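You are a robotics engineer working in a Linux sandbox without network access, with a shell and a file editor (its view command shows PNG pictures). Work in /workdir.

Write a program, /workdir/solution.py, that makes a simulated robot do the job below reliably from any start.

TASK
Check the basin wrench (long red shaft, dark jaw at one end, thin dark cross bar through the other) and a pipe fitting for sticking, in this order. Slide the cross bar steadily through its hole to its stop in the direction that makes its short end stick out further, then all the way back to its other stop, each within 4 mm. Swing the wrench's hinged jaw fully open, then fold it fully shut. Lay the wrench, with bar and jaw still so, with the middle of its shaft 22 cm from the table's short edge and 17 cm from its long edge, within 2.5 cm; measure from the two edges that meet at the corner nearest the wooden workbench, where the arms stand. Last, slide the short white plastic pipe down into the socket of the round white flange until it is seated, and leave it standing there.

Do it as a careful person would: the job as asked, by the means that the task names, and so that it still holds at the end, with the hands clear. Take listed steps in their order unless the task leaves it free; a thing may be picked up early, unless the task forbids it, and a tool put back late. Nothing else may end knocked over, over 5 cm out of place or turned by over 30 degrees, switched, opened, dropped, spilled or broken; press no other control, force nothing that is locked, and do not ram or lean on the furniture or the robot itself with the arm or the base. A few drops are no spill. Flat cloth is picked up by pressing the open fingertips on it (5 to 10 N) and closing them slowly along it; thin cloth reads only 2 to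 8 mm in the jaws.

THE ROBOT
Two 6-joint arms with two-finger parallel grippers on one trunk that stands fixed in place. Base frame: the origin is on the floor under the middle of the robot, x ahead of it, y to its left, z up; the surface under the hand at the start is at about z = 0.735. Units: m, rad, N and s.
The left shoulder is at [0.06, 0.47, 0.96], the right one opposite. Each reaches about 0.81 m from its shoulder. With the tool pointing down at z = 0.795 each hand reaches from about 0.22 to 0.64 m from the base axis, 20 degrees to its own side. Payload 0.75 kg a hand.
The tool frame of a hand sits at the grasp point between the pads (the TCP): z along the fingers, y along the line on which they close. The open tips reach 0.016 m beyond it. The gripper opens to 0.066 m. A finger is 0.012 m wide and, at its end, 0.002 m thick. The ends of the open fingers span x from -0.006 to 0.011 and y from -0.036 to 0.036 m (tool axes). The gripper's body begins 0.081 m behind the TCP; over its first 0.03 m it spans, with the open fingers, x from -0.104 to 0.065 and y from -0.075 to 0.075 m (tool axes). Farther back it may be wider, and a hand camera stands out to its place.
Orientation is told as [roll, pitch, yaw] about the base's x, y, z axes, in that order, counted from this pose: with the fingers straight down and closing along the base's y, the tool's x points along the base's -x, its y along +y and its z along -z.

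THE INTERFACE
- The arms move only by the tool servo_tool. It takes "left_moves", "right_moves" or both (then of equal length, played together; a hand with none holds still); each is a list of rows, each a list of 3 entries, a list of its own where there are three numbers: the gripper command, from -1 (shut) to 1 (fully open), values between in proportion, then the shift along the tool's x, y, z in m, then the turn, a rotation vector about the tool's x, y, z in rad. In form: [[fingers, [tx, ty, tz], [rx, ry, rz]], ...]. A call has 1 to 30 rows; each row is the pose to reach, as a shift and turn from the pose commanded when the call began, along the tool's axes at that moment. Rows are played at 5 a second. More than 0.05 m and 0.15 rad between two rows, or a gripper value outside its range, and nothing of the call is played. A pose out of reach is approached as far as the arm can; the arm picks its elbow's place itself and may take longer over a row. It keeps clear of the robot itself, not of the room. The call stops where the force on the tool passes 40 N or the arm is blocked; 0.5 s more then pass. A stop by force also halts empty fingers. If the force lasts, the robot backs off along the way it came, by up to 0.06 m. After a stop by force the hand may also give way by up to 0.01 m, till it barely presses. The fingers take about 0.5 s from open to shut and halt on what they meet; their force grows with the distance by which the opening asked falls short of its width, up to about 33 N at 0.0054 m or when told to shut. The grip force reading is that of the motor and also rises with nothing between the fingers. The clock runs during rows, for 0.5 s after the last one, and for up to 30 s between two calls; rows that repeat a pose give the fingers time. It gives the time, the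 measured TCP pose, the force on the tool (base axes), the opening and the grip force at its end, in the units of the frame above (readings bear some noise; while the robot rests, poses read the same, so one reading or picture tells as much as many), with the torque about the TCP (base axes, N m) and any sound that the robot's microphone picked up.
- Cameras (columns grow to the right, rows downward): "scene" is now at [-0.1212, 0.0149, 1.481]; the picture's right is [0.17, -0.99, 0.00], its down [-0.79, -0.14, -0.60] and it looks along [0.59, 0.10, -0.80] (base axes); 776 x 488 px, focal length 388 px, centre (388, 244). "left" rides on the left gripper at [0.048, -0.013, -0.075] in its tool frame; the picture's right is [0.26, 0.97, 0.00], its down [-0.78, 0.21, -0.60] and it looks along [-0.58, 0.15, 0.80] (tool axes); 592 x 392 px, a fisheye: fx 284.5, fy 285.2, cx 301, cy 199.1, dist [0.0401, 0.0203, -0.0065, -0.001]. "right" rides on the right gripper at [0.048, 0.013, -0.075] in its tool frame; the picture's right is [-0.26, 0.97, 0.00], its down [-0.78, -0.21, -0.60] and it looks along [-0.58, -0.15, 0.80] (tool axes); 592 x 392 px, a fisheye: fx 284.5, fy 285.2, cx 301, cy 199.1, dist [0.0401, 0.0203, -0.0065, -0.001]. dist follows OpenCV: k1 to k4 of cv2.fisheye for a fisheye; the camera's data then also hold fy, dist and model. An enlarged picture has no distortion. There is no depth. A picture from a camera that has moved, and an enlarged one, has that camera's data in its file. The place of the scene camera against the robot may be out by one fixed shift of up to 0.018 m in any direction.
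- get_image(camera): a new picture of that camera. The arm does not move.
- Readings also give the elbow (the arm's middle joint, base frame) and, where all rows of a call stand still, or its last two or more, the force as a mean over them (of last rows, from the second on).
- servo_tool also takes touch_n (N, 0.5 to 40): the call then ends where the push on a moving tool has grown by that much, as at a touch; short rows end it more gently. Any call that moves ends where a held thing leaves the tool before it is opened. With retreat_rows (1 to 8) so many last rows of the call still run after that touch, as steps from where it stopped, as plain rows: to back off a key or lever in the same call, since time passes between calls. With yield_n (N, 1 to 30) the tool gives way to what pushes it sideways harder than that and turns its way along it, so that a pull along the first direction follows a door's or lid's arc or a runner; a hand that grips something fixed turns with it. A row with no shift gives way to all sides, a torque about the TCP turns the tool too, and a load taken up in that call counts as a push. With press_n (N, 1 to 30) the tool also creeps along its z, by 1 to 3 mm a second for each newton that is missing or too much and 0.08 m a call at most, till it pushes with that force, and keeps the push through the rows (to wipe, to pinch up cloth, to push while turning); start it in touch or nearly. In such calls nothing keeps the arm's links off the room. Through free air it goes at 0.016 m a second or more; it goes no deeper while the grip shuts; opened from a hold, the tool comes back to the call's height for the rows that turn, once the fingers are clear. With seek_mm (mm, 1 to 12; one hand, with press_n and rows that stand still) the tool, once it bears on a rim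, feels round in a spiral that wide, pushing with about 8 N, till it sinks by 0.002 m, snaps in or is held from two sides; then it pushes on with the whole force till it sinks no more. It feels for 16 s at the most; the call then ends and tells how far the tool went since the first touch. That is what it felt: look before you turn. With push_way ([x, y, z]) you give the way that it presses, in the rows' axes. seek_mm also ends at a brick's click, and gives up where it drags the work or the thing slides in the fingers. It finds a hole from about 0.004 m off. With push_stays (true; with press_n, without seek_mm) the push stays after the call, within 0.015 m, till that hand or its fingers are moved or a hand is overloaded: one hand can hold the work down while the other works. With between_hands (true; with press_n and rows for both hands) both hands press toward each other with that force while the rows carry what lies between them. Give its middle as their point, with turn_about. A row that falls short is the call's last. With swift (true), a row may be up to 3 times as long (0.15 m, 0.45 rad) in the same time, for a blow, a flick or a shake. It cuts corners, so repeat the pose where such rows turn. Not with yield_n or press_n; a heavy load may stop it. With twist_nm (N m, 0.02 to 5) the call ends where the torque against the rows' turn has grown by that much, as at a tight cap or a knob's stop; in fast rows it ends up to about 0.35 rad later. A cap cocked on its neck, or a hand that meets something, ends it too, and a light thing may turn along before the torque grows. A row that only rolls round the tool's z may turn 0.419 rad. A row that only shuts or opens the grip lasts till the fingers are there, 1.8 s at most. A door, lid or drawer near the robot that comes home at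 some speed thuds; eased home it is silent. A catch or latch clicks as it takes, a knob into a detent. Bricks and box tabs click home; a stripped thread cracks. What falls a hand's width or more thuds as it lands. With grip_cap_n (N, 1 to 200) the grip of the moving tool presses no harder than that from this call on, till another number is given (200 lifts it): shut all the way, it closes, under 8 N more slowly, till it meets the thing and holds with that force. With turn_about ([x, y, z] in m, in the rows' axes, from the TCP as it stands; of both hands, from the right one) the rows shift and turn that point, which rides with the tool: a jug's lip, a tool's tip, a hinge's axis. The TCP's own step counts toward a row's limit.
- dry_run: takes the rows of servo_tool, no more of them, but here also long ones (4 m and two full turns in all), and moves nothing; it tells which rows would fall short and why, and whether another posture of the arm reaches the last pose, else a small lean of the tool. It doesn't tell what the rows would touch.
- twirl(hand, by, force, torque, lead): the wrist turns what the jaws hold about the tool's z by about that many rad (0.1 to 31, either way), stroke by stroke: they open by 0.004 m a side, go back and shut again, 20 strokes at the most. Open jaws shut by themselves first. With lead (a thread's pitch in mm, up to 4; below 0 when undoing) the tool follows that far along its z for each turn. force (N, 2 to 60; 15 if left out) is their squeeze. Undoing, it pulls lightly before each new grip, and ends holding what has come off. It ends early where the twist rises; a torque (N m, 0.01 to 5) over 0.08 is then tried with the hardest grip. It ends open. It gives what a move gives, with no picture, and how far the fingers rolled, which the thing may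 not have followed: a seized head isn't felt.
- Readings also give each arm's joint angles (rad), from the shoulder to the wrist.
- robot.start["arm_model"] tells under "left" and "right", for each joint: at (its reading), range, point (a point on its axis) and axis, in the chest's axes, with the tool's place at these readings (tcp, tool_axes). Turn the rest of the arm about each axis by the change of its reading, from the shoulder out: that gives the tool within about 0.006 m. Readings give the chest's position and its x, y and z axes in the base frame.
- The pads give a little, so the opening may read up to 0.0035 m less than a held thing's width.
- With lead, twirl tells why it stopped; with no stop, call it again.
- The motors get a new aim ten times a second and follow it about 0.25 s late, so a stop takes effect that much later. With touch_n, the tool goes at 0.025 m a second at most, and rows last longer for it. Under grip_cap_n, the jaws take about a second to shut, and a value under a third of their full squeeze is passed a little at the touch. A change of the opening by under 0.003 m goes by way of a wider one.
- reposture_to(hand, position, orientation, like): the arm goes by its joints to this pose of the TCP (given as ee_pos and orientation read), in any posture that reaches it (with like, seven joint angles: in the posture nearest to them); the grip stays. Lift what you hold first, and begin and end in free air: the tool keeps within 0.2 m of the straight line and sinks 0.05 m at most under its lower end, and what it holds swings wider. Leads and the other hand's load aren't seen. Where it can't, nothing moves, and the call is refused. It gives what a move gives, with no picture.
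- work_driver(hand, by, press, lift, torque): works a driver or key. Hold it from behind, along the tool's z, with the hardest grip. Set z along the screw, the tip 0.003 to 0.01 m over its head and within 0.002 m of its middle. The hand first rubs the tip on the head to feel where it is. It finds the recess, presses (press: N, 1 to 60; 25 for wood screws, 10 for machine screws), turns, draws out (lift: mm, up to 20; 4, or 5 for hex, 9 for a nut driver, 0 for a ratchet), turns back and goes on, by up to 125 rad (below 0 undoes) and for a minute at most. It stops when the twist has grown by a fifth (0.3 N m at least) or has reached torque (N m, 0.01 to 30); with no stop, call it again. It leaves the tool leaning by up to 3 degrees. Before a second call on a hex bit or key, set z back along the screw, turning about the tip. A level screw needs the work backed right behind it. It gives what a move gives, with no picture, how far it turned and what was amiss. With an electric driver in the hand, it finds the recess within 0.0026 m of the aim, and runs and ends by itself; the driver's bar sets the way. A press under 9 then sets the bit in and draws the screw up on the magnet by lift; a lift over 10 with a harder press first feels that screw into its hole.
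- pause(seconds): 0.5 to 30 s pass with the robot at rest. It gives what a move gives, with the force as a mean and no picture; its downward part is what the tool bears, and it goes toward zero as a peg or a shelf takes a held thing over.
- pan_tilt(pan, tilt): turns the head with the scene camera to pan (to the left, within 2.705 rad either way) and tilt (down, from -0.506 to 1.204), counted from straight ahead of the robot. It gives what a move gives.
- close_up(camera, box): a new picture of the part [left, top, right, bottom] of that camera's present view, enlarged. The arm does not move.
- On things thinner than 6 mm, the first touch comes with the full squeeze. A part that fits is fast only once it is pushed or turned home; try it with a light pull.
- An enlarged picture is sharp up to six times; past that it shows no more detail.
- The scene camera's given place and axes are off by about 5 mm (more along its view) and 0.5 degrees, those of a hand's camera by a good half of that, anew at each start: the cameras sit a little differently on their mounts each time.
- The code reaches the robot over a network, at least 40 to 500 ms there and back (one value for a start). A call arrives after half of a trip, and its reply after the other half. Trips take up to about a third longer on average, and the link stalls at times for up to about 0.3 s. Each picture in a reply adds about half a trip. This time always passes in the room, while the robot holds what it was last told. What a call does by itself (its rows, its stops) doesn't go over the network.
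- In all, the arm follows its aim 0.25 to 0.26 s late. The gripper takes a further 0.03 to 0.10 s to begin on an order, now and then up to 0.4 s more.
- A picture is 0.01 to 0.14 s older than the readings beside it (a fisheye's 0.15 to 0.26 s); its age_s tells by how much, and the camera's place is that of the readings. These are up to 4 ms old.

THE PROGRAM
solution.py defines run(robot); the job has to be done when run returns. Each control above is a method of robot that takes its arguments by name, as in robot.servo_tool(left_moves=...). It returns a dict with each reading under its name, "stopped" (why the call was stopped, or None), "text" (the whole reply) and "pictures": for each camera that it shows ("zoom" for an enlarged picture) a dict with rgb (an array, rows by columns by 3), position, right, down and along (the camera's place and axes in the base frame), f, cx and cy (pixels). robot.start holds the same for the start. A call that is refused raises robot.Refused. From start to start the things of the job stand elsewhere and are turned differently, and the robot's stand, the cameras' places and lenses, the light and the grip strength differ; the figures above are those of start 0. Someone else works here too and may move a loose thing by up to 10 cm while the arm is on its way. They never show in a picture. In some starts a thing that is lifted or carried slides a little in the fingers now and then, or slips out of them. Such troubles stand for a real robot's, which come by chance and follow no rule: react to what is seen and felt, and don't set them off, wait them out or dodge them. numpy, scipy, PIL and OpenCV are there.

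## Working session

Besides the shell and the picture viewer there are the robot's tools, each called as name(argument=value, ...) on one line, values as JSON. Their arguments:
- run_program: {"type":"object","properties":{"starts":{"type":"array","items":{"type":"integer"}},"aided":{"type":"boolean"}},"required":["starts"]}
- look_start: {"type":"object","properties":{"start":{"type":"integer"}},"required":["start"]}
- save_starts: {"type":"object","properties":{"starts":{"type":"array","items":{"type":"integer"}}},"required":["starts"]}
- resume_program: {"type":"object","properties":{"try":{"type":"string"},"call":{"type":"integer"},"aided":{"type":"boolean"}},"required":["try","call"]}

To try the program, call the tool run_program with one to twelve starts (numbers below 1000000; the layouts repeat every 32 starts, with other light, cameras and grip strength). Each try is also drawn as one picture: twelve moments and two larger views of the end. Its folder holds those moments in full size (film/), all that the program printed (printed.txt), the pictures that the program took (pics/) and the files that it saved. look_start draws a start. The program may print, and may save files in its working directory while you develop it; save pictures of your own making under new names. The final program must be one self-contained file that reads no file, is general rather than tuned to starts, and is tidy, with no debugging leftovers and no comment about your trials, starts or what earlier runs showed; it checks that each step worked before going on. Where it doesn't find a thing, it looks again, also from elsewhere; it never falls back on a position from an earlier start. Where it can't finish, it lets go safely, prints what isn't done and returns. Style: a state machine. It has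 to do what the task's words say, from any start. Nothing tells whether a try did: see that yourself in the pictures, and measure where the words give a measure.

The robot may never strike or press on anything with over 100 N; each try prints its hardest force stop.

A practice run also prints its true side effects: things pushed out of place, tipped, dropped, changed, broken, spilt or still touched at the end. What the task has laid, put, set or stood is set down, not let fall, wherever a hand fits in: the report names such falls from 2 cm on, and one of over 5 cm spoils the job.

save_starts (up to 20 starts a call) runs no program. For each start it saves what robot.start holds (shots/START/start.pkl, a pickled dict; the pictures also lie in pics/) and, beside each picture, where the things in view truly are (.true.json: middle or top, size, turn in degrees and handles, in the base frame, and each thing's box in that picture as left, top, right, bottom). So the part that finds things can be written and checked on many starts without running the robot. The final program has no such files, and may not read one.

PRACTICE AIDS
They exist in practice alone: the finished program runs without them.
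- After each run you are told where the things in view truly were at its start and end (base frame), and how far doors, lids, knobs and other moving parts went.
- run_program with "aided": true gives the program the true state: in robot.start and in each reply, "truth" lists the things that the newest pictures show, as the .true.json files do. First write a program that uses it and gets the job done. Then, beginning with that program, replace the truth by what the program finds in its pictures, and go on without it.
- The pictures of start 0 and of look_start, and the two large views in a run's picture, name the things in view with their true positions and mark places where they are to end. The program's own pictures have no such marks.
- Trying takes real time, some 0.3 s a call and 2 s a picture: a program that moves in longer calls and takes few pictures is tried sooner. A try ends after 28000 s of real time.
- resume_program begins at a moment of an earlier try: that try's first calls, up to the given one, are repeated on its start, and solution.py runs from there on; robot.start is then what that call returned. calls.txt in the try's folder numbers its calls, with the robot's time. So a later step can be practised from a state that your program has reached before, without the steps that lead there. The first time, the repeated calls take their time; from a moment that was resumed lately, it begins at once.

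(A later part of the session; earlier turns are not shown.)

run_program(starts=[320,321,322,323,324,325,326,327,328,329,330,331])

```text
start 320: the program ran to its end; ended at 460 s after 194 calls; force stops 0; side effects: none; picture: runs/060_start320/film.png
truly, at the start (base frame, m): wrench cross bar middle [0.262, -0.024, 0.744], slid to 0.008 (shut 0.0, open 0.03); wrench jaw middle [0.481, 0.143, 0.746], turned to 0.2 degrees (shut 0.0, open 60.0); basin wrench middle [0.373, 0.048, 0.745], turned 46.0 degrees; white pipe stub middle [0.425, -0.033, 0.746], turned -32.0 degrees; socket flange middle [0.511, 0.026, 0.751], turned -45.0 degrees; bagged supply tube middle [0.379, 0.251, 0.745], turned 43.0 degrees; rubber eraser block middle [0.552, -0.177, 0.747], turned 35.0 degrees; large roller wheel middle [0.537, 0.104, 0.747], turned to 0.7 degrees (shut 0.0, open 360.0); square key middle [0.58, -0.175, 0.742], turned -56.0 degrees; rubber stopper middle [0.574, -0.202, 0.746], turned 45.0 degrees; brass slug middle [0.6, -0.157, 0.741], turned 45.0 degrees; carpenter pencil middle [0.604, -0.139, 0.741], turned 27.0 degrees; steel coupler middle [0.604, -0.177, 0.744], turned 45.0 degrees; brad box middle [0.604, 0.317, 0.746], turned 108.0 degrees; rubber washer middle [0.623, -0.156, 0.74], turned 45.0 degrees; large socket middle [0.636, -0.143, 0.748], turned 45.0 degrees
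truly, at the end (base frame, m): wrench cross bar middle [0.435, -0.094, 0.744], slid to 0.0007 (shut 0.0, open 0.03); wrench jaw middle [0.367, 0.174, 0.746], turned to 0.4 degrees (shut 0.0, open 60.0); basin wrench middle [0.416, 0.038, 0.745], turned 115.0 degrees; folding table top [0.778, -0.141, 0.735], turned -45.0 degrees; white pipe stub middle [0.51, 0.027, 0.796], turned 113.0 degrees; socket flange middle [0.51, 0.027, 0.751], turned -46.0 degrees; bagged supply tube middle [0.379, 0.251, 0.745], turned 43.0 degrees
truly, parts that move: wrench cross bar slides from 0 (shut) to 30 (open) mm: 8 at the start, -0 to 30 on the way, 0.7 at the end; wrench jaw turns from 0 (shut) to 60 (open) degrees: 0.2 at the start, -0 to 60 on the way, 0.4 at the end; large roller wheel turns from 0 (shut) to 360 (open) degrees: 0.7 at the start, 0.7 to 0.7 on the way, 0.7 at the end; small roller wheel turns from 0 (shut) to 360 (open) degrees: 0.4 at the start, 0.4 to 0.4 on the way, 0.4 at the end; left tool box latch turns from 0 (shut) to 100 (open) degrees: 84 at the start, 84 to 84 on the way, 84 at the end
The job is done.

start 321: the program ran to its end; ended at 468 s after 234 calls; force stops 0; side effects: none; picture: runs/060_start321/film.png
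truly, at the start (base frame, m): wrench cross bar middle [0.243, 0.091, 0.744], slid to 0.008 (shut 0.0, open 0.03); wrench jaw middle [0.462, 0.258, 0.746], turned to 0.2 degrees (shut 0.0, open 60.0); basin wrench middle [0.353, 0.162, 0.745], turned 46.0 degrees; white pipe stub middle [0.358, -0.076, 0.746], turned 89.0 degrees; socket flange middle [0.419, 0.059, 0.751], turned 163.0 degrees; bagged supply tube middle [0.344, 0.286, 0.745], turned 43.0 degrees; brad box middle [0.569, 0.353, 0.746], turned 108.0 degrees; large roller wheel middle [0.501, 0.14, 0.747], turned to 0.7 degrees (shut 0.0, open 360.0); rubber eraser block middle [0.517, -0.142, 0.747], turned 35.0 degrees; square key middle [0.544, -0.14, 0.742], turned -56.0 degrees; dark nut middle [0.552, -0.13, 0.741], turned 45.0 degrees; carpenter pencil middle [0.569, -0.104, 0.741], turned 27.0 degrees; rubber stopper middle [0.539, -0.167, 0.746], turned 45.0 degrees; brass slug middle [0.565, -0.121, 0.741], turned 45.0 degrees; steel coupler middle [0.569, -0.141, 0.744], turned 45.0 degrees; midget wrench pouch middle [0.587, 0.056, 0.738], turned 44.0 degrees
truly, at the end (base frame, m): wrench cross bar middle [0.274, -0.009, 0.744], slid to 0.0 (shut 0.0, open 0.03); wrench jaw middle [0.47, 0.187, 0.746], turned to 0.2 degrees (shut 0.0, open 60.0); basin wrench middle [0.379, 0.075, 0.745], turned 56.0 degrees; folding table top [0.742, -0.106, 0.735], turned -45.0 degrees; white pipe stub middle [0.445, 0.05, 0.796], turned 68.0 degrees; socket flange middle [0.445, 0.05, 0.751], turned 163.0 degrees; bagged supply tube middle [0.344, 0.286, 0.745], turned 43.0 degrees; left tool box latch middle [0.701, -0.408, 0.924], turned to 84.0 degrees (shut 0.0, open 100.0)
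truly, parts that move: wrench cross bar slides from 0 (shut) to 30 (open) mm: 8 at the start, -0 to 30 on the way, 0 at the end; wrench jaw turns from 0 (shut) to 60 (open) degrees: 0.2 at the start, -0 to 60 on the way, 0.2 at the end; large roller wheel turns from 0 (shut) to 360 (open) degrees: 0.7 at the start, 0.7 to 0.7 on the way, 0.7 at the end; left tool box latch turns from 0 (shut) to 100 (open) degrees: 84 at the start, 84 to 84 on the way, 84 at the end; small roller wheel turns from 0 (shut) to 360 (open) degrees: 0.4 at the start, 0.4 to 0.4 on the way, 0.4 at the end
Trouble: the basin wrench is not where it was
The job is done.

start 322: the program ran to its end; ended at 447 s after 207 calls; force stops 0; side effects: none; picture: runs/060_start322/film.png
truly, at the start (base frame, m): wrench cross bar middle [0.25, 0.102, 0.744], slid to 0.008 (shut 0.0, open 0.03); wrench jaw middle [0.469, 0.269, 0.746], turned to 0.2 degrees (shut 0.0, open 60.0); basin wrench middle [0.36, 0.174, 0.745], turned 46.0 degrees; white pipe stub middle [0.423, -0.058, 0.746], turned -161.0 degrees; socket flange middle [0.419, 0.078, 0.751], turned -48.0 degrees; large roller wheel middle [0.501, 0.14, 0.747], turned to 0.7 degrees (shut 0.0, open 360.0); bagged supply tube middle [0.344, 0.286, 0.745], turned 43.0 degrees; brad box middle [0.569, 0.353, 0.746], turned 108.0 degrees; rubber eraser block middle [0.517, -0.142, 0.747], turned 35.0 degrees; square key middle [0.544, -0.14, 0.742], turned -56.0 degrees; midget wrench pouch middle [0.587, 0.056, 0.738], turned 44.0 degrees; rubber stopper middle [0.539, -0.167, 0.746], turned 45.0 degrees; solder spool middle [0.645, 0.325, 0.756], turned 5.0 degrees; spline roller middle [0.59, 0.135, 0.747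], turned -3.0 degrees; steel coupler middle [0.569, -0.141, 0.744], turned 45.0 degrees; rubber washer middle [0.587, -0.12, 0.74], turned 45.0 degrees
truly, at the end (base frame, m): wrench cross bar middle [0.282, -0.015, 0.744], slid to 0.0003 (shut 0.0, open 0.03); wrench jaw middle [0.467, 0.191, 0.746], turned to -0.0 degrees (shut 0.0, open 60.0); basin wrench middle [0.382, 0.074, 0.745], turned 59.0 degrees; folding table top [0.742, -0.106, 0.735], turned -45.0 degrees; white pipe stub middle [0.448, 0.071, 0.796], turned 114.0 degrees; socket flange middle [0.448, 0.071, 0.751], turned -47.0 degrees; bagged supply tube middle [0.344, 0.286, 0.745], turned 43.0 degrees
truly, parts that move: wrench cross bar slides from 0 (shut) to 30 (open) mm: 8 at the start, -0 to 30 on the way, 0.3 at the end; wrench jaw turns from 0 (shut) to 60 (open) degrees: 0.2 at the start, -0 to 60 on the way, -0 at the end; large roller wheel turns from 0 (shut) to 360 (open) degrees: 0.7 at the start, 0.7 to 0.7 on the way, 0.7 at the end; left tool box latch turns from 0 (shut) to 100 (open) degrees: 84 at the start, 84 to 84 on the way, 84 at the end; small roller wheel turns from 0 (shut) to 360 (open) degrees: 0.4 at the start, 0.4 to 0.4 on the way, 0.4 at the end
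Trouble: the basin wrench is not where it was
The job is done.

start 323: the program ran to its end; ended at 463 s after 198 calls; force stops 0; side effects: none; picture: runs/060_start323/film.png
truly, at the start (base frame, m): wrench cross bar middle [0.299, 0.085, 0.745], slid to 0.008 (shut 0.0, open 0.03); wrench jaw middle [0.518, 0.252, 0.746], turned to 0.2 degrees (shut 0.0, open 60.0); basin wrench middle [0.41, 0.156, 0.745], turned 46.0 degrees; white pipe stub middle [0.429, -0.156, 0.746], turned 11.0 degrees; socket flange middle [0.436, 0.045, 0.751], turned 44.0 degrees; bagged supply tube middle [0.379, 0.251, 0.745], turned 43.0 degrees; rubber eraser block middle [0.552, -0.177, 0.747], turned 35.0 degrees; large roller wheel middle [0.536, 0.103, 0.747], turned to 0.8 degrees (shut 0.0, open 360.0); brad box middle [0.604, 0.317, 0.746], turned 108.0 degrees; square key middle [0.58, -0.175, 0.742], turned -56.0 degrees; rubber stopper middle [0.574, -0.202, 0.746], turned 45.0 degrees; carpenter pencil middle [0.604, -0.139, 0.741], turned 27.0 degrees; brass slug middle [0.6, -0.157, 0.741], turned 45.0 degrees; steel coupler middle [0.604, -0.177, 0.744], turned 45.0 degrees; midget wrench pouch middle [0.622, 0.021, 0.738], turned 44.0 degrees; rubber washer middle [0.623, -0.156, 0.74], turned 45.0 degrees
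truly, at the end (base frame, m): wrench cross bar middle [0.407, -0.097, 0.744], slid to 0.0004 (shut 0.0, open 0.03); wrench jaw middle [0.383, 0.178, 0.746], turned to -0.0 degrees (shut 0.0, open 60.0); basin wrench middle [0.409, 0.036, 0.745], turned 106.0 degrees; folding table top [0.778, -0.141, 0.735], turned -45.0 degrees; white pipe stub middle [0.471, 0.064, 0.796], turned -57.0 degrees; socket flange middle [0.471, 0.063, 0.751], turned 42.0 degrees; bagged supply tube middle [0.379, 0.251, 0.745], turned 43.0 degrees
truly, parts that move: wrench cross bar slides from 0 (shut) to 30 (open) mm: 8 at the start, -0 to 30 on the way, 0.4 at the end; wrench jaw turns from 0 (shut) to 60 (open) degrees: 0.2 at the start, -0 to 60 on the way, -0 at the end; large roller wheel turns from 0 (shut) to 360 (open) degrees: 0.8 at the start, 0.8 to 0.8 on the way, 0.8 at the end; small roller wheel turns from 0 (shut) to 360 (open) degrees: 0.1 at the start, 0.1 to 0.1 on the way, 0.1 at the end; left tool box latch turns from 0 (shut) to 100 (open) degrees: 84 at the start, 84 to 84 on the way, 84 at the end
The job is done.

start 324: the program ran to its end; ended at 357 s after 174 calls; force stops 0; side effects: none; picture: runs/060_start324/film.png
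truly, at the start (base frame, m): wrench cross bar middle [0.232, 0.001, 0.744], slid to 0.008 (shut 0.0, open 0.03); wrench jaw middle [0.451, 0.168, 0.746], turned to 0.2 degrees (shut 0.0, open 60.0); basin wrench middle [0.343, 0.072, 0.745], turned 46.0 degrees; white pipe stub middle [0.368, -0.037, 0.746], turned 60.0 degrees; socket flange middle [0.447, 0.071, 0.751], turned 38.0 degrees; rubber eraser block middle [0.517, -0.142, 0.747], turned 35.0 degrees; bagged supply tube middle [0.344, 0.286, 0.745], turned 43.0 degrees; square key middle [0.544, -0.14, 0.742], turned -56.0 degrees; rubber stopper middle [0.539, -0.167, 0.746], turned 45.0 degrees; dark nut middle [0.552, -0.13, 0.741], turned 45.0 degrees; carpenter pencil middle [0.569, -0.104, 0.741], turned 27.0 degrees; brass slug middle [0.565, -0.121, 0.741], turned 45.0 degrees; steel coupler middle [0.569, -0.141, 0.744], turned 45.0 degrees; large roller wheel middle [0.501, 0.14, 0.747], turned to 0.7 degrees (shut 0.0, open 360.0); rubber washer middle [0.587, -0.12, 0.74], turned 45.0 degrees; large socket middle [0.601, -0.108, 0.748], turned 45.0 degrees
truly, at the end (base frame, m): wrench cross bar middle [0.278, -0.013, 0.744], slid to 0.0015 (shut 0.0, open 0.03); wrench jaw middle [0.455, 0.199, 0.746], turned to -0.0 degrees (shut 0.0, open 60.0); basin wrench middle [0.373, 0.08, 0.745], turned 61.0 degrees; white pipe stub middle [0.449, 0.072, 0.796], turned 19.0 degrees; socket flange middle [0.449, 0.072, 0.751], turned 39.0 degrees; bagged supply tube middle [0.344, 0.286, 0.745], turned 43.0 degrees; left tool box latch middle [0.701, -0.408, 0.924], turned to 84.0 degrees (shut 0.0, open 100.0); brad box middle [0.569, 0.353, 0.746], turned 108.0 degrees
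truly, parts that move: wrench cross bar slides from 0 (shut) to 30 (open) mm: 8 at the start, -0 to 30 on the way, 1.5 at the end; wrench jaw turns from 0 (shut) to 60 (open) degrees: 0.2 at the start, -0 to 60 on the way, -0 at the end; large roller wheel turns from 0 (shut) to 360 (open) degrees: 0.7 at the start, 0.7 to 0.7 on the way, 0.7 at the end; left tool box latch turns from 0 (shut) to 100 (open) degrees: 84 at the start, 84 to 84 on the way, 84 at the end; small roller wheel turns from 0 (shut) to 360 (open) degrees: 0.4 at the start, 0.4 to 0.4 on the way, 0.4 at the end
The job is done.

start 325: the program ran to its end; ended at 385 s after 164 calls; force stops 0; side effects: none; picture: runs/060_start325/film.png
truly, at the start (base frame, m): wrench cross bar middle [0.248, -0.08, 0.744], slid to 0.008 (shut 0.0, open 0.03); wrench jaw middle [0.521, -0.117, 0.746], turned to 0.2 degrees (shut 0.0, open 60.0); basin wrench middle [0.376, -0.108, 0.745], turned 1.0 degrees; white pipe stub middle [0.252, -0.333, 0.746], turned -4.0 degrees; socket flange middle [0.38, -0.293, 0.751], turned -90.0 degrees; bagged supply tube middle [0.445, -0.041, 0.745], turned -2.0 degrees; rubber eraser block middle [0.265, -0.466, 0.747], turned -10.0 degrees; carpenter pencil middle [0.329, -0.475, 0.741], turned -18.0 degrees; square key middle [0.286, -0.484, 0.742], turned -101.0 degrees; large roller wheel middle [0.453, -0.256, 0.747], turned to 0.7 degrees (shut 0.0, open 360.0); dark nut middle [0.298, -0.483, 0.741], turned 0.0 degrees; brass slug middle [0.314, -0.485, 0.741], turned 0.0 degrees; midget wrench pouch middle [0.455, -0.375, 0.738], turned -1.0 degrees; large socket middle [0.349, -0.501, 0.748], turned 0.0 degrees; rubber stopper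 middle [0.263, -0.499, 0.746], turned 0.0 degrees; steel coupler middle [0.302, -0.502, 0.744], turned 0.0 degrees
truly, at the end (base frame, m): wrench cross bar middle [0.202, -0.187, 0.744], slid to 0.0 (shut 0.0, open 0.03); wrench jaw middle [0.478, -0.203, 0.746], turned to 0.1 degrees (shut 0.0, open 60.0); basin wrench middle [0.334, -0.209, 0.745], turned 7.0 degrees; folding table top [0.45, -0.6, 0.735], turned -90.0 degrees; white pipe stub middle [0.385, -0.287, 0.796], turned 77.0 degrees; socket flange middle [0.385, -0.287, 0.751], turned -90.0 degrees; left tool box latch middle [0.207, -0.784, 0.924], turned to 84.0 degrees (shut 0.0, open 100.0); steel coupler middle [0.302, -0.502, 0.744], turned 0.0 degrees; large socket middle [0.349, -0.501, 0.748], turned 0.0 degrees; rubber stopper middle [0.263, -0.499, 0.746], turned 0.0 degrees; wooden dowel middle [0.292, -0.591, 0.741], turned -2.0 degrees; pocket screwdriver middle [0.333, -0.607, 0.744], turned -4.0 degrees; parts dish middle [0.322, -0.765, 0.83], turned 1.0 degrees; rubber washer middle [0.33, -0.5, 0.74], turned 0.0 degrees; steel ferrule middle [0.345, -0.596, 0.742], turned 0.0 degrees; brass slug middle [0.314, -0.485, 0.741], turned 0.0 degrees
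truly, parts that move: wrench cross bar slides from 0 (shut) to 30 (open) mm: 8 at the start, -0 to 30 on the way, 0 at the end; wrench jaw turns from 0 (shut) to 60 (open) degrees: 0.2 at the start, -0 to 60 on the way, 0.1 at the end; large roller wheel turns from 0 (shut) to 360 (open) degrees: 0.7 at the start, 0.7 to 0.7 on the way, 0.7 at the end; left tool box latch turns from 0 (shut) to 100 (open) degrees: 84 at the start, 84 to 84 on the way, 84 at the end; small roller wheel turns from 0 (shut) to 360 (open) degrees: 0.4 at the start, 0.4 to 0.4 on the way, 0.4 at the end
The job is done.

start 326: the program ran to its end; ended at 380 s after 170 calls; force stops 0; side effects: none; picture: runs/060_start326/film.png
truly, at the start (base frame, m): wrench cross bar middle [0.255, 0.067, 0.744], slid to 0.008 (shut 0.0, open 0.03); wrench jaw middle [0.474, 0.234, 0.746], turned to 0.2 degrees (shut 0.0, open 60.0); basin wrench middle [0.365, 0.139, 0.745], turned 46.0 degrees; white pipe stub middle [0.414, -0.105, 0.746], turned 50.0 degrees; socket flange middle [0.47, 0.03, 0.751], turned -49.0 degrees; bagged supply tube middle [0.379, 0.251, 0.745], turned 43.0 degrees; large roller wheel middle [0.537, 0.104, 0.747], turned to 0.7 degrees (shut 0.0, open 360.0); rubber eraser block middle [0.552, -0.177, 0.747], turned 35.0 degrees; square key middle [0.58, -0.175, 0.742], turned -56.0 degrees; midget wrench pouch middle [0.622, 0.021, 0.738], turned 44.0 degrees; carpenter pencil middle [0.604, -0.139, 0.741], turned 27.0 degrees; brass slug middle [0.6, -0.157, 0.741], turned 45.0 degrees; rubber stopper middle [0.574, -0.202, 0.746], turned 45.0 degrees; spline roller middle [0.625, 0.099, 0.747], turned -3.0 degrees; brad box middle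 [0.604, 0.317, 0.746], turned 108.0 degrees; steel coupler middle [0.604, -0.177, 0.744], turned 45.0 degrees
truly, at the end (base frame, m): wrench cross bar middle [0.314, -0.054, 0.744], slid to 0.0 (shut 0.0, open 0.03); wrench jaw middle [0.479, 0.169, 0.746], turned to 0.0 degrees (shut 0.0, open 60.0); basin wrench middle [0.405, 0.045, 0.745], turned 64.0 degrees; folding table top [0.778, -0.141, 0.735], turned -45.0 degrees; white pipe stub middle [0.477, 0.036, 0.796], turned -56.0 degrees; socket flange middle [0.477, 0.035, 0.751], turned -48.0 degrees; bagged supply tube middle [0.379, 0.251, 0.745], turned 43.0 degrees
truly, parts that move: wrench cross bar slides from 0 (shut) to 30 (open) mm: 8 at the start, -0 to 30 on the way, 0 at the end; wrench jaw turns from 0 (shut) to 60 (open) degrees: 0.2 at the start, -0 to 60 on the way, 0 at the end; large roller wheel turns from 0 (shut) to 360 (open) degrees: 0.7 at the start, 0.7 to 0.7 on the way, 0.7 at the end; small roller wheel turns from 0 (shut) to 360 (open) degrees: 0.4 at the start, 0.4 to 0.4 on the way, 0.4 at the end; left tool box latch turns from 0 (shut) to 100 (open) degrees: 84 at the start, 84 to 84 on the way, 84 at the end
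Trouble: the basin wrench is not where it was
The job is done.

start 327: the program ran to its end; ended at 402 s after 186 calls; force stops 0; side effects: none; picture: runs/060_start327/film.png
truly, at the start (base frame, m): wrench cross bar middle [0.241, -0.01, 0.744], slid to 0.008 (shut 0.0, open 0.03); wrench jaw middle [0.46, 0.157, 0.746], turned to 0.2 degrees (shut 0.0, open 60.0); basin wrench middle [0.352, 0.062, 0.745], turned 46.0 degrees; white pipe stub middle [0.412, -0.135, 0.746], turned 87.0 degrees; socket flange middle [0.453, 0.021, 0.751], turned 133.0 degrees; bagged supply tube middle [0.379, 0.251, 0.745], turned 43.0 degrees; rubber eraser block middle [0.552, -0.177, 0.747], turned 35.0 degrees; square key middle [0.58, -0.175, 0.742], turned -56.0 degrees; rubber stopper middle [0.574, -0.202, 0.746], turned 45.0 degrees; dark nut middle [0.588, -0.166, 0.741], turned 45.0 degrees; brass slug middle [0.6, -0.157, 0.741], turned 45.0 degrees; carpenter pencil middle [0.604, -0.139, 0.741], turned 27.0 degrees; large roller wheel middle [0.537, 0.104, 0.747], turned to 0.7 degrees (shut 0.0, open 360.0); steel coupler middle [0.604, -0.177, 0.744], turned 45.0 degrees; brad box middle [0.604, 0.317, 0.746], turned 108.0 degrees; rubber washer middle [0.623, -0.156, 0.74], turned 45.0 degrees
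truly, at the end (base frame, m): wrench cross bar middle [0.316, -0.047, 0.744], slid to 0.0002 (shut 0.0, open 0.03); wrench jaw middle [0.503, 0.157, 0.746], turned to 0.0 degrees (shut 0.0, open 60.0); basin wrench middle [0.416, 0.042, 0.745], turned 58.0 degrees; folding table top [0.778, -0.141, 0.735], turned -45.0 degrees; white pipe stub middle [0.48, 0.012, 0.796], turned -67.0 degrees; socket flange middle [0.48, 0.012, 0.751], turned 135.0 degrees; bagged supply tube middle [0.379, 0.251, 0.745], turned 43.0 degrees
truly, parts that move: wrench cross bar slides from 0 (shut) to 30 (open) mm: 8 at the start, -0 to 30 on the way, 0.2 at the end; wrench jaw turns from 0 (shut) to 60 (open) degrees: 0.2 at the start, -0 to 60 on the way, 0 at the end; large roller wheel turns from 0 (shut) to 360 (open) degrees: 0.7 at the start, 0.7 to 0.7 on the way, 0.7 at the end; small roller wheel turns from 0 (shut) to 360 (open) degrees: 0.4 at the start, 0.4 to 0.4 on the way, 0.4 at the end; left tool box latch turns from 0 (shut) to 100 (open) degrees: 84 at the start, 84 to 84 on the way, 84 at the end
The job is done.

start 328: the program ran to its end; ended at 366 s after 174 calls; force stops 0; side effects: none; picture: runs/060_start328/film.png
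truly, at the start (base frame, m): wrench cross bar middle [0.275, 0.003, 0.744], slid to 0.008 (shut 0.0, open 0.03); wrench jaw middle [0.494, 0.17, 0.746], turned to 0.2 degrees (shut 0.0, open 60.0); basin wrench middle [0.386, 0.075, 0.745], turned 46.0 degrees; white pipe stub middle [0.456, -0.203, 0.746], turned 134.0 degrees; socket flange middle [0.462, 0.018, 0.751], turned 44.0 degrees; bagged supply tube middle [0.379, 0.251, 0.745], turned 43.0 degrees; rubber eraser block middle [0.552, -0.177, 0.747], turned 35.0 degrees; large roller wheel middle [0.537, 0.104, 0.747], turned to 0.7 degrees (shut 0.0, open 360.0); square key middle [0.58, -0.175, 0.742], turned -56.0 degrees; rubber stopper middle [0.574, -0.202, 0.746], turned 45.0 degrees; dark nut middle [0.588, -0.166, 0.741], turned 45.0 degrees; brass slug middle [0.6, -0.157, 0.741], turned 45.0 degrees; carpenter pencil middle [0.604, -0.139, 0.741], turned 27.0 degrees; steel coupler middle [0.604, -0.177, 0.744], turned 45.0 degrees; rubber washer middle [0.623, -0.156, 0.74], turned 45.0 degrees; brad box middle [0.604, 0.317, 0.746], turned 108.0 degrees
truly, at the end (base frame, m): wrench cross bar middle [0.308, -0.039, 0.744], slid to 0.0003 (shut 0.0, open 0.03); wrench jaw middle [0.496, 0.163, 0.746], turned to 0.0 degrees (shut 0.0, open 60.0); basin wrench middle [0.408, 0.048, 0.745], turned 58.0 degrees; white pipe stub middle [0.468, 0.014, 0.796], turned 159.0 degrees; socket flange middle [0.468, 0.014, 0.751], turned 45.0 degrees; bagged supply tube middle [0.379, 0.251, 0.745], turned 43.0 degrees
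truly, parts that move: wrench cross bar slides from 0 (shut) to 30 (open) mm: 8 at the start, -0 to 30 on the way, 0.3 at the end; wrench jaw turns from 0 (shut) to 60 (open) degrees: 0.2 at the start, -0 to 60 on the way, 0 at the end; large roller wheel turns from 0 (shut) to 360 (open) degrees: 0.7 at the start, 0.7 to 0.7 on the way, 0.7 at the end; small roller wheel turns from 0 (shut) to 360 (open) degrees: 0.4 at the start, 0.4 to 0.4 on the way, 0.4 at the end
The job is done.

start 329: the program ran to its end; ended at 440 s after 178 calls; force stops 0; side effects: none; picture: runs/060_start329/film.png
truly, at the start (base frame, m): wrench cross bar middle [0.279, 0.003, 0.744], slid to 0.008 (shut 0.0, open 0.03); wrench jaw middle [0.498, 0.17, 0.746], turned to 0.2 degrees (shut 0.0, open 60.0); basin wrench middle [0.39, 0.075, 0.745], turned 46.0 degrees; white pipe stub middle [0.388, -0.086, 0.746], turned -31.0 degrees; socket flange middle [0.495, -0.028, 0.751], turned 36.0 degrees; bagged supply tube middle [0.379, 0.251, 0.745], turned 43.0 degrees; brad box middle [0.604, 0.318, 0.746], turned 108.0 degrees; solder spool middle [0.681, 0.29, 0.756], turned 5.0 degrees; rubber eraser block middle [0.552, -0.177, 0.747], turned 35.0 degrees; large roller wheel middle [0.537, 0.104, 0.747], turned to 0.7 degrees (shut 0.0, open 360.0); square key middle [0.58, -0.175, 0.742], turned -56.0 degrees; torpedo level middle [0.683, 0.199, 0.747], turned 136.0 degrees; rubber stopper middle [0.574, -0.202, 0.746], turned 45.0 degrees; brass slug middle [0.6, -0.156, 0.741], turned 45.0 degrees; carpenter pencil middle [0.604, -0.139, 0.741], turned 27.0 degrees; steel coupler middle [0.604, -0.176, 0.744], turned 45.0 degrees
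truly, at the end (base frame, m): wrench cross bar middle [0.278, 0.052, 0.744], slid to 0.0 (shut 0.0, open 0.03); wrench jaw middle [0.554, 0.044, 0.746], turned to 0.0 degrees (shut 0.0, open 60.0); basin wrench middle [0.41, 0.034, 0.745], turned 9.0 degrees; folding table top [0.778, -0.141, 0.735], turned -45.0 degrees; white pipe stub middle [0.5, -0.022, 0.796], turned -67.0 degrees; socket flange middle [0.5, -0.022, 0.751], turned 32.0 degrees; bagged supply tube middle [0.379, 0.251, 0.745], turned 43.0 degrees
truly, parts that move: wrench cross bar slides from 0 (shut) to 30 (open) mm: 8 at the start, -0 to 30 on the way, 0 at the end; wrench jaw turns from 0 (shut) to 60 (open) degrees: 0.2 at the start, 0 to 60 on the way, 0 at the end; large roller wheel turns from 0 (shut) to 360 (open) degrees: 0.7 at the start, 0.7 to 0.7 on the way, 0.7 at the end; small roller wheel turns from 0 (shut) to 360 (open) degrees: 0.4 at the start, 0.4 to 0.4 on the way, 0.4 at the end; left tool box latch turns from 0 (shut) to 100 (open) degrees: 84 at the start, 84 to 84 on the way, 84 at the end
The job is done.

start 330: the program ran to its end; ended at 571 s after 277 calls; force stops 0; side effects: none; picture: runs/060_start330/film.png
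truly, at the start (base frame, m): wrench cross bar middle [0.323, 0.077, 0.744], slid to 0.008 (shut 0.0, open 0.03); wrench jaw middle [0.542, 0.244, 0.746], turned to 0.2 degrees (shut 0.0, open 60.0); basin wrench middle [0.433, 0.149, 0.745], turned 46.0 degrees; white pipe stub middle [0.3, -0.055, 0.746], turned -35.0 degrees; socket flange middle [0.451, -0.003, 0.751], turned 16.0 degrees; bagged supply tube middle [0.379, 0.251, 0.745], turned 43.0 degrees; brad box middle [0.604, 0.318, 0.746], turned 108.0 degrees; large roller wheel middle [0.536, 0.103, 0.747], turned to 0.8 degrees (shut 0.0, open 360.0); rubber eraser block middle [0.552, -0.177, 0.747], turned 35.0 degrees; square key middle [0.58, -0.175, 0.742], turned -56.0 degrees; solder spool middle [0.681, 0.29, 0.756], turned 5.0 degrees; carpenter pencil middle [0.604, -0.139, 0.741], turned 27.0 degrees; midget wrench pouch middle [0.622, 0.021, 0.738], turned 44.0 degrees; rubber stopper middle [0.574, -0.202, 0.746], turned 45.0 degrees; brass slug middle [0.6, -0.156, 0.741], turned 45.0 degrees; steel coupler middle [0.604, -0.176, 0.744], turned 45.0 degrees
truly, at the end (base frame, m): wrench cross bar middle [0.301, -0.035, 0.744], slid to 0.0005 (shut 0.0, open 0.03); wrench jaw middle [0.508, 0.148, 0.746], turned to 0.2 degrees (shut 0.0, open 60.0); basin wrench middle [0.41, 0.043, 0.745], turned 52.0 degrees; folding table top [0.778, -0.141, 0.735], turned -45.0 degrees; white pipe stub middle [0.45, -0.002, 0.796], turned -176.0 degrees; socket flange middle [0.45, -0.002, 0.751], turned 15.0 degrees; bagged supply tube middle [0.378, 0.252, 0.745], turned 42.0 degrees
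truly, parts that move: wrench cross bar slides from 0 (shut) to 30 (open) mm: 8 at the start, -0 to 30 on the way, 0.5 at the end; wrench jaw turns from 0 (shut) to 60 (open) degrees: 0.2 at the start, -0 to 60 on the way, 0.2 at the end; large roller wheel turns from 0 (shut) to 360 (open) degrees: 0.8 at the start, 0.8 to 0.8 on the way, 0.8 at the end; small roller wheel turns from 0 (shut) to 360 (open) degrees: 0.1 at the start, 0.1 to 0.1 on the way, 0.1 at the end; left tool box latch turns from 0 (shut) to 100 (open) degrees: 84 at the start, 84 to 84 on the way, 84 at the end
Trouble: the left arm was stopped: stopped in row 2 (left hand): the held thing left the tool; the commanded pose is now the measured one
Trouble: the left arm was stopped: stopped in row 1 (left hand): the held thing left the tool; the commanded pose is now the measured one
Trouble: the right arm was stopped: stopped in row 9 (right hand): the held thing left the tool; the commanded pose is now the measured one
Trouble: the fingers missed the white pipe
The job is done.

start 331: the program ran to its end; ended at 456 s after 197 calls; force stops 0; side effects: none; picture: runs/060_start331/film.png
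truly, at the start (base frame, m): wrench cross bar middle [0.235, 0.009, 0.744], slid to 0.008 (shut 0.0, open 0.03); wrench jaw middle [0.454, 0.176, 0.746], turned to 0.2 degrees (shut 0.0, open 60.0); basin wrench middle [0.346, 0.08, 0.745], turned 46.0 degrees; white pipe stub middle [0.348, -0.066, 0.746], turned -176.0 degrees; socket flange middle [0.47, 0.016, 0.751], turned 144.0 degrees; bagged supply tube middle [0.379, 0.251, 0.745], turned 43.0 degrees; rubber eraser block middle [0.552, -0.177, 0.747], turned 35.0 degrees; square key middle [0.58, -0.175, 0.742], turned -56.0 degrees; rubber stopper middle [0.574, -0.202, 0.746], turned 45.0 degrees; carpenter pencil middle [0.604, -0.139, 0.741], turned 27.0 degrees; brass slug middle [0.6, -0.157, 0.741], turned 45.0 degrees; steel coupler middle [0.604, -0.177, 0.744], turned 45.0 degrees; midget wrench pouch middle [0.622, 0.021, 0.738], turned 44.0 degrees; rubber washer middle [0.623, -0.156, 0.74], turned 45.0 degrees; large socket middle [0.636, -0.143, 0.748], turned 45.0 degrees; spline roller middle [0.625, 0.099, 0.747], turned -3.0 degrees
truly, at the end (base frame, m): wrench cross bar middle [0.308, -0.036, 0.744], slid to 0.0001 (shut 0.0, open 0.03); wrench jaw middle [0.512, 0.15, 0.746], turned to 0.0 degrees (shut 0.0, open 60.0); basin wrench middle [0.416, 0.043, 0.745], turned 53.0 degrees; folding table top [0.778, -0.141, 0.735], turned -45.0 degrees; white pipe stub middle [0.471, 0.015, 0.796], turned 102.0 degrees; socket flange middle [0.471, 0.016, 0.751], turned 146.0 degrees; bagged supply tube middle [0.379, 0.251, 0.745], turned 43.0 degrees
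truly, parts that move: wrench cross bar slides from 0 (shut) to 30 (open) mm: 8 at the start, -0 to 30 on the way, 0.1 at the end; wrench jaw turns from 0 (shut) to 60 (open) degrees: 0.2 at the start, -0 to 60 on the way, 0 at the end; large roller wheel turns from 0 (shut) to 360 (open) degrees: 0.7 at the start, 0.7 to 0.7 on the way, 0.7 at the end; small roller wheel turns from 0 (shut) to 360 (open) degrees: 0.4 at the start, 0.4 to 0.4 on the way, 0.4 at the end; left tool box latch turns from 0 (shut) to 100 (open) degrees: 84 at the start, 84 to 84 on the way, 84 at the end
The job is done.
```

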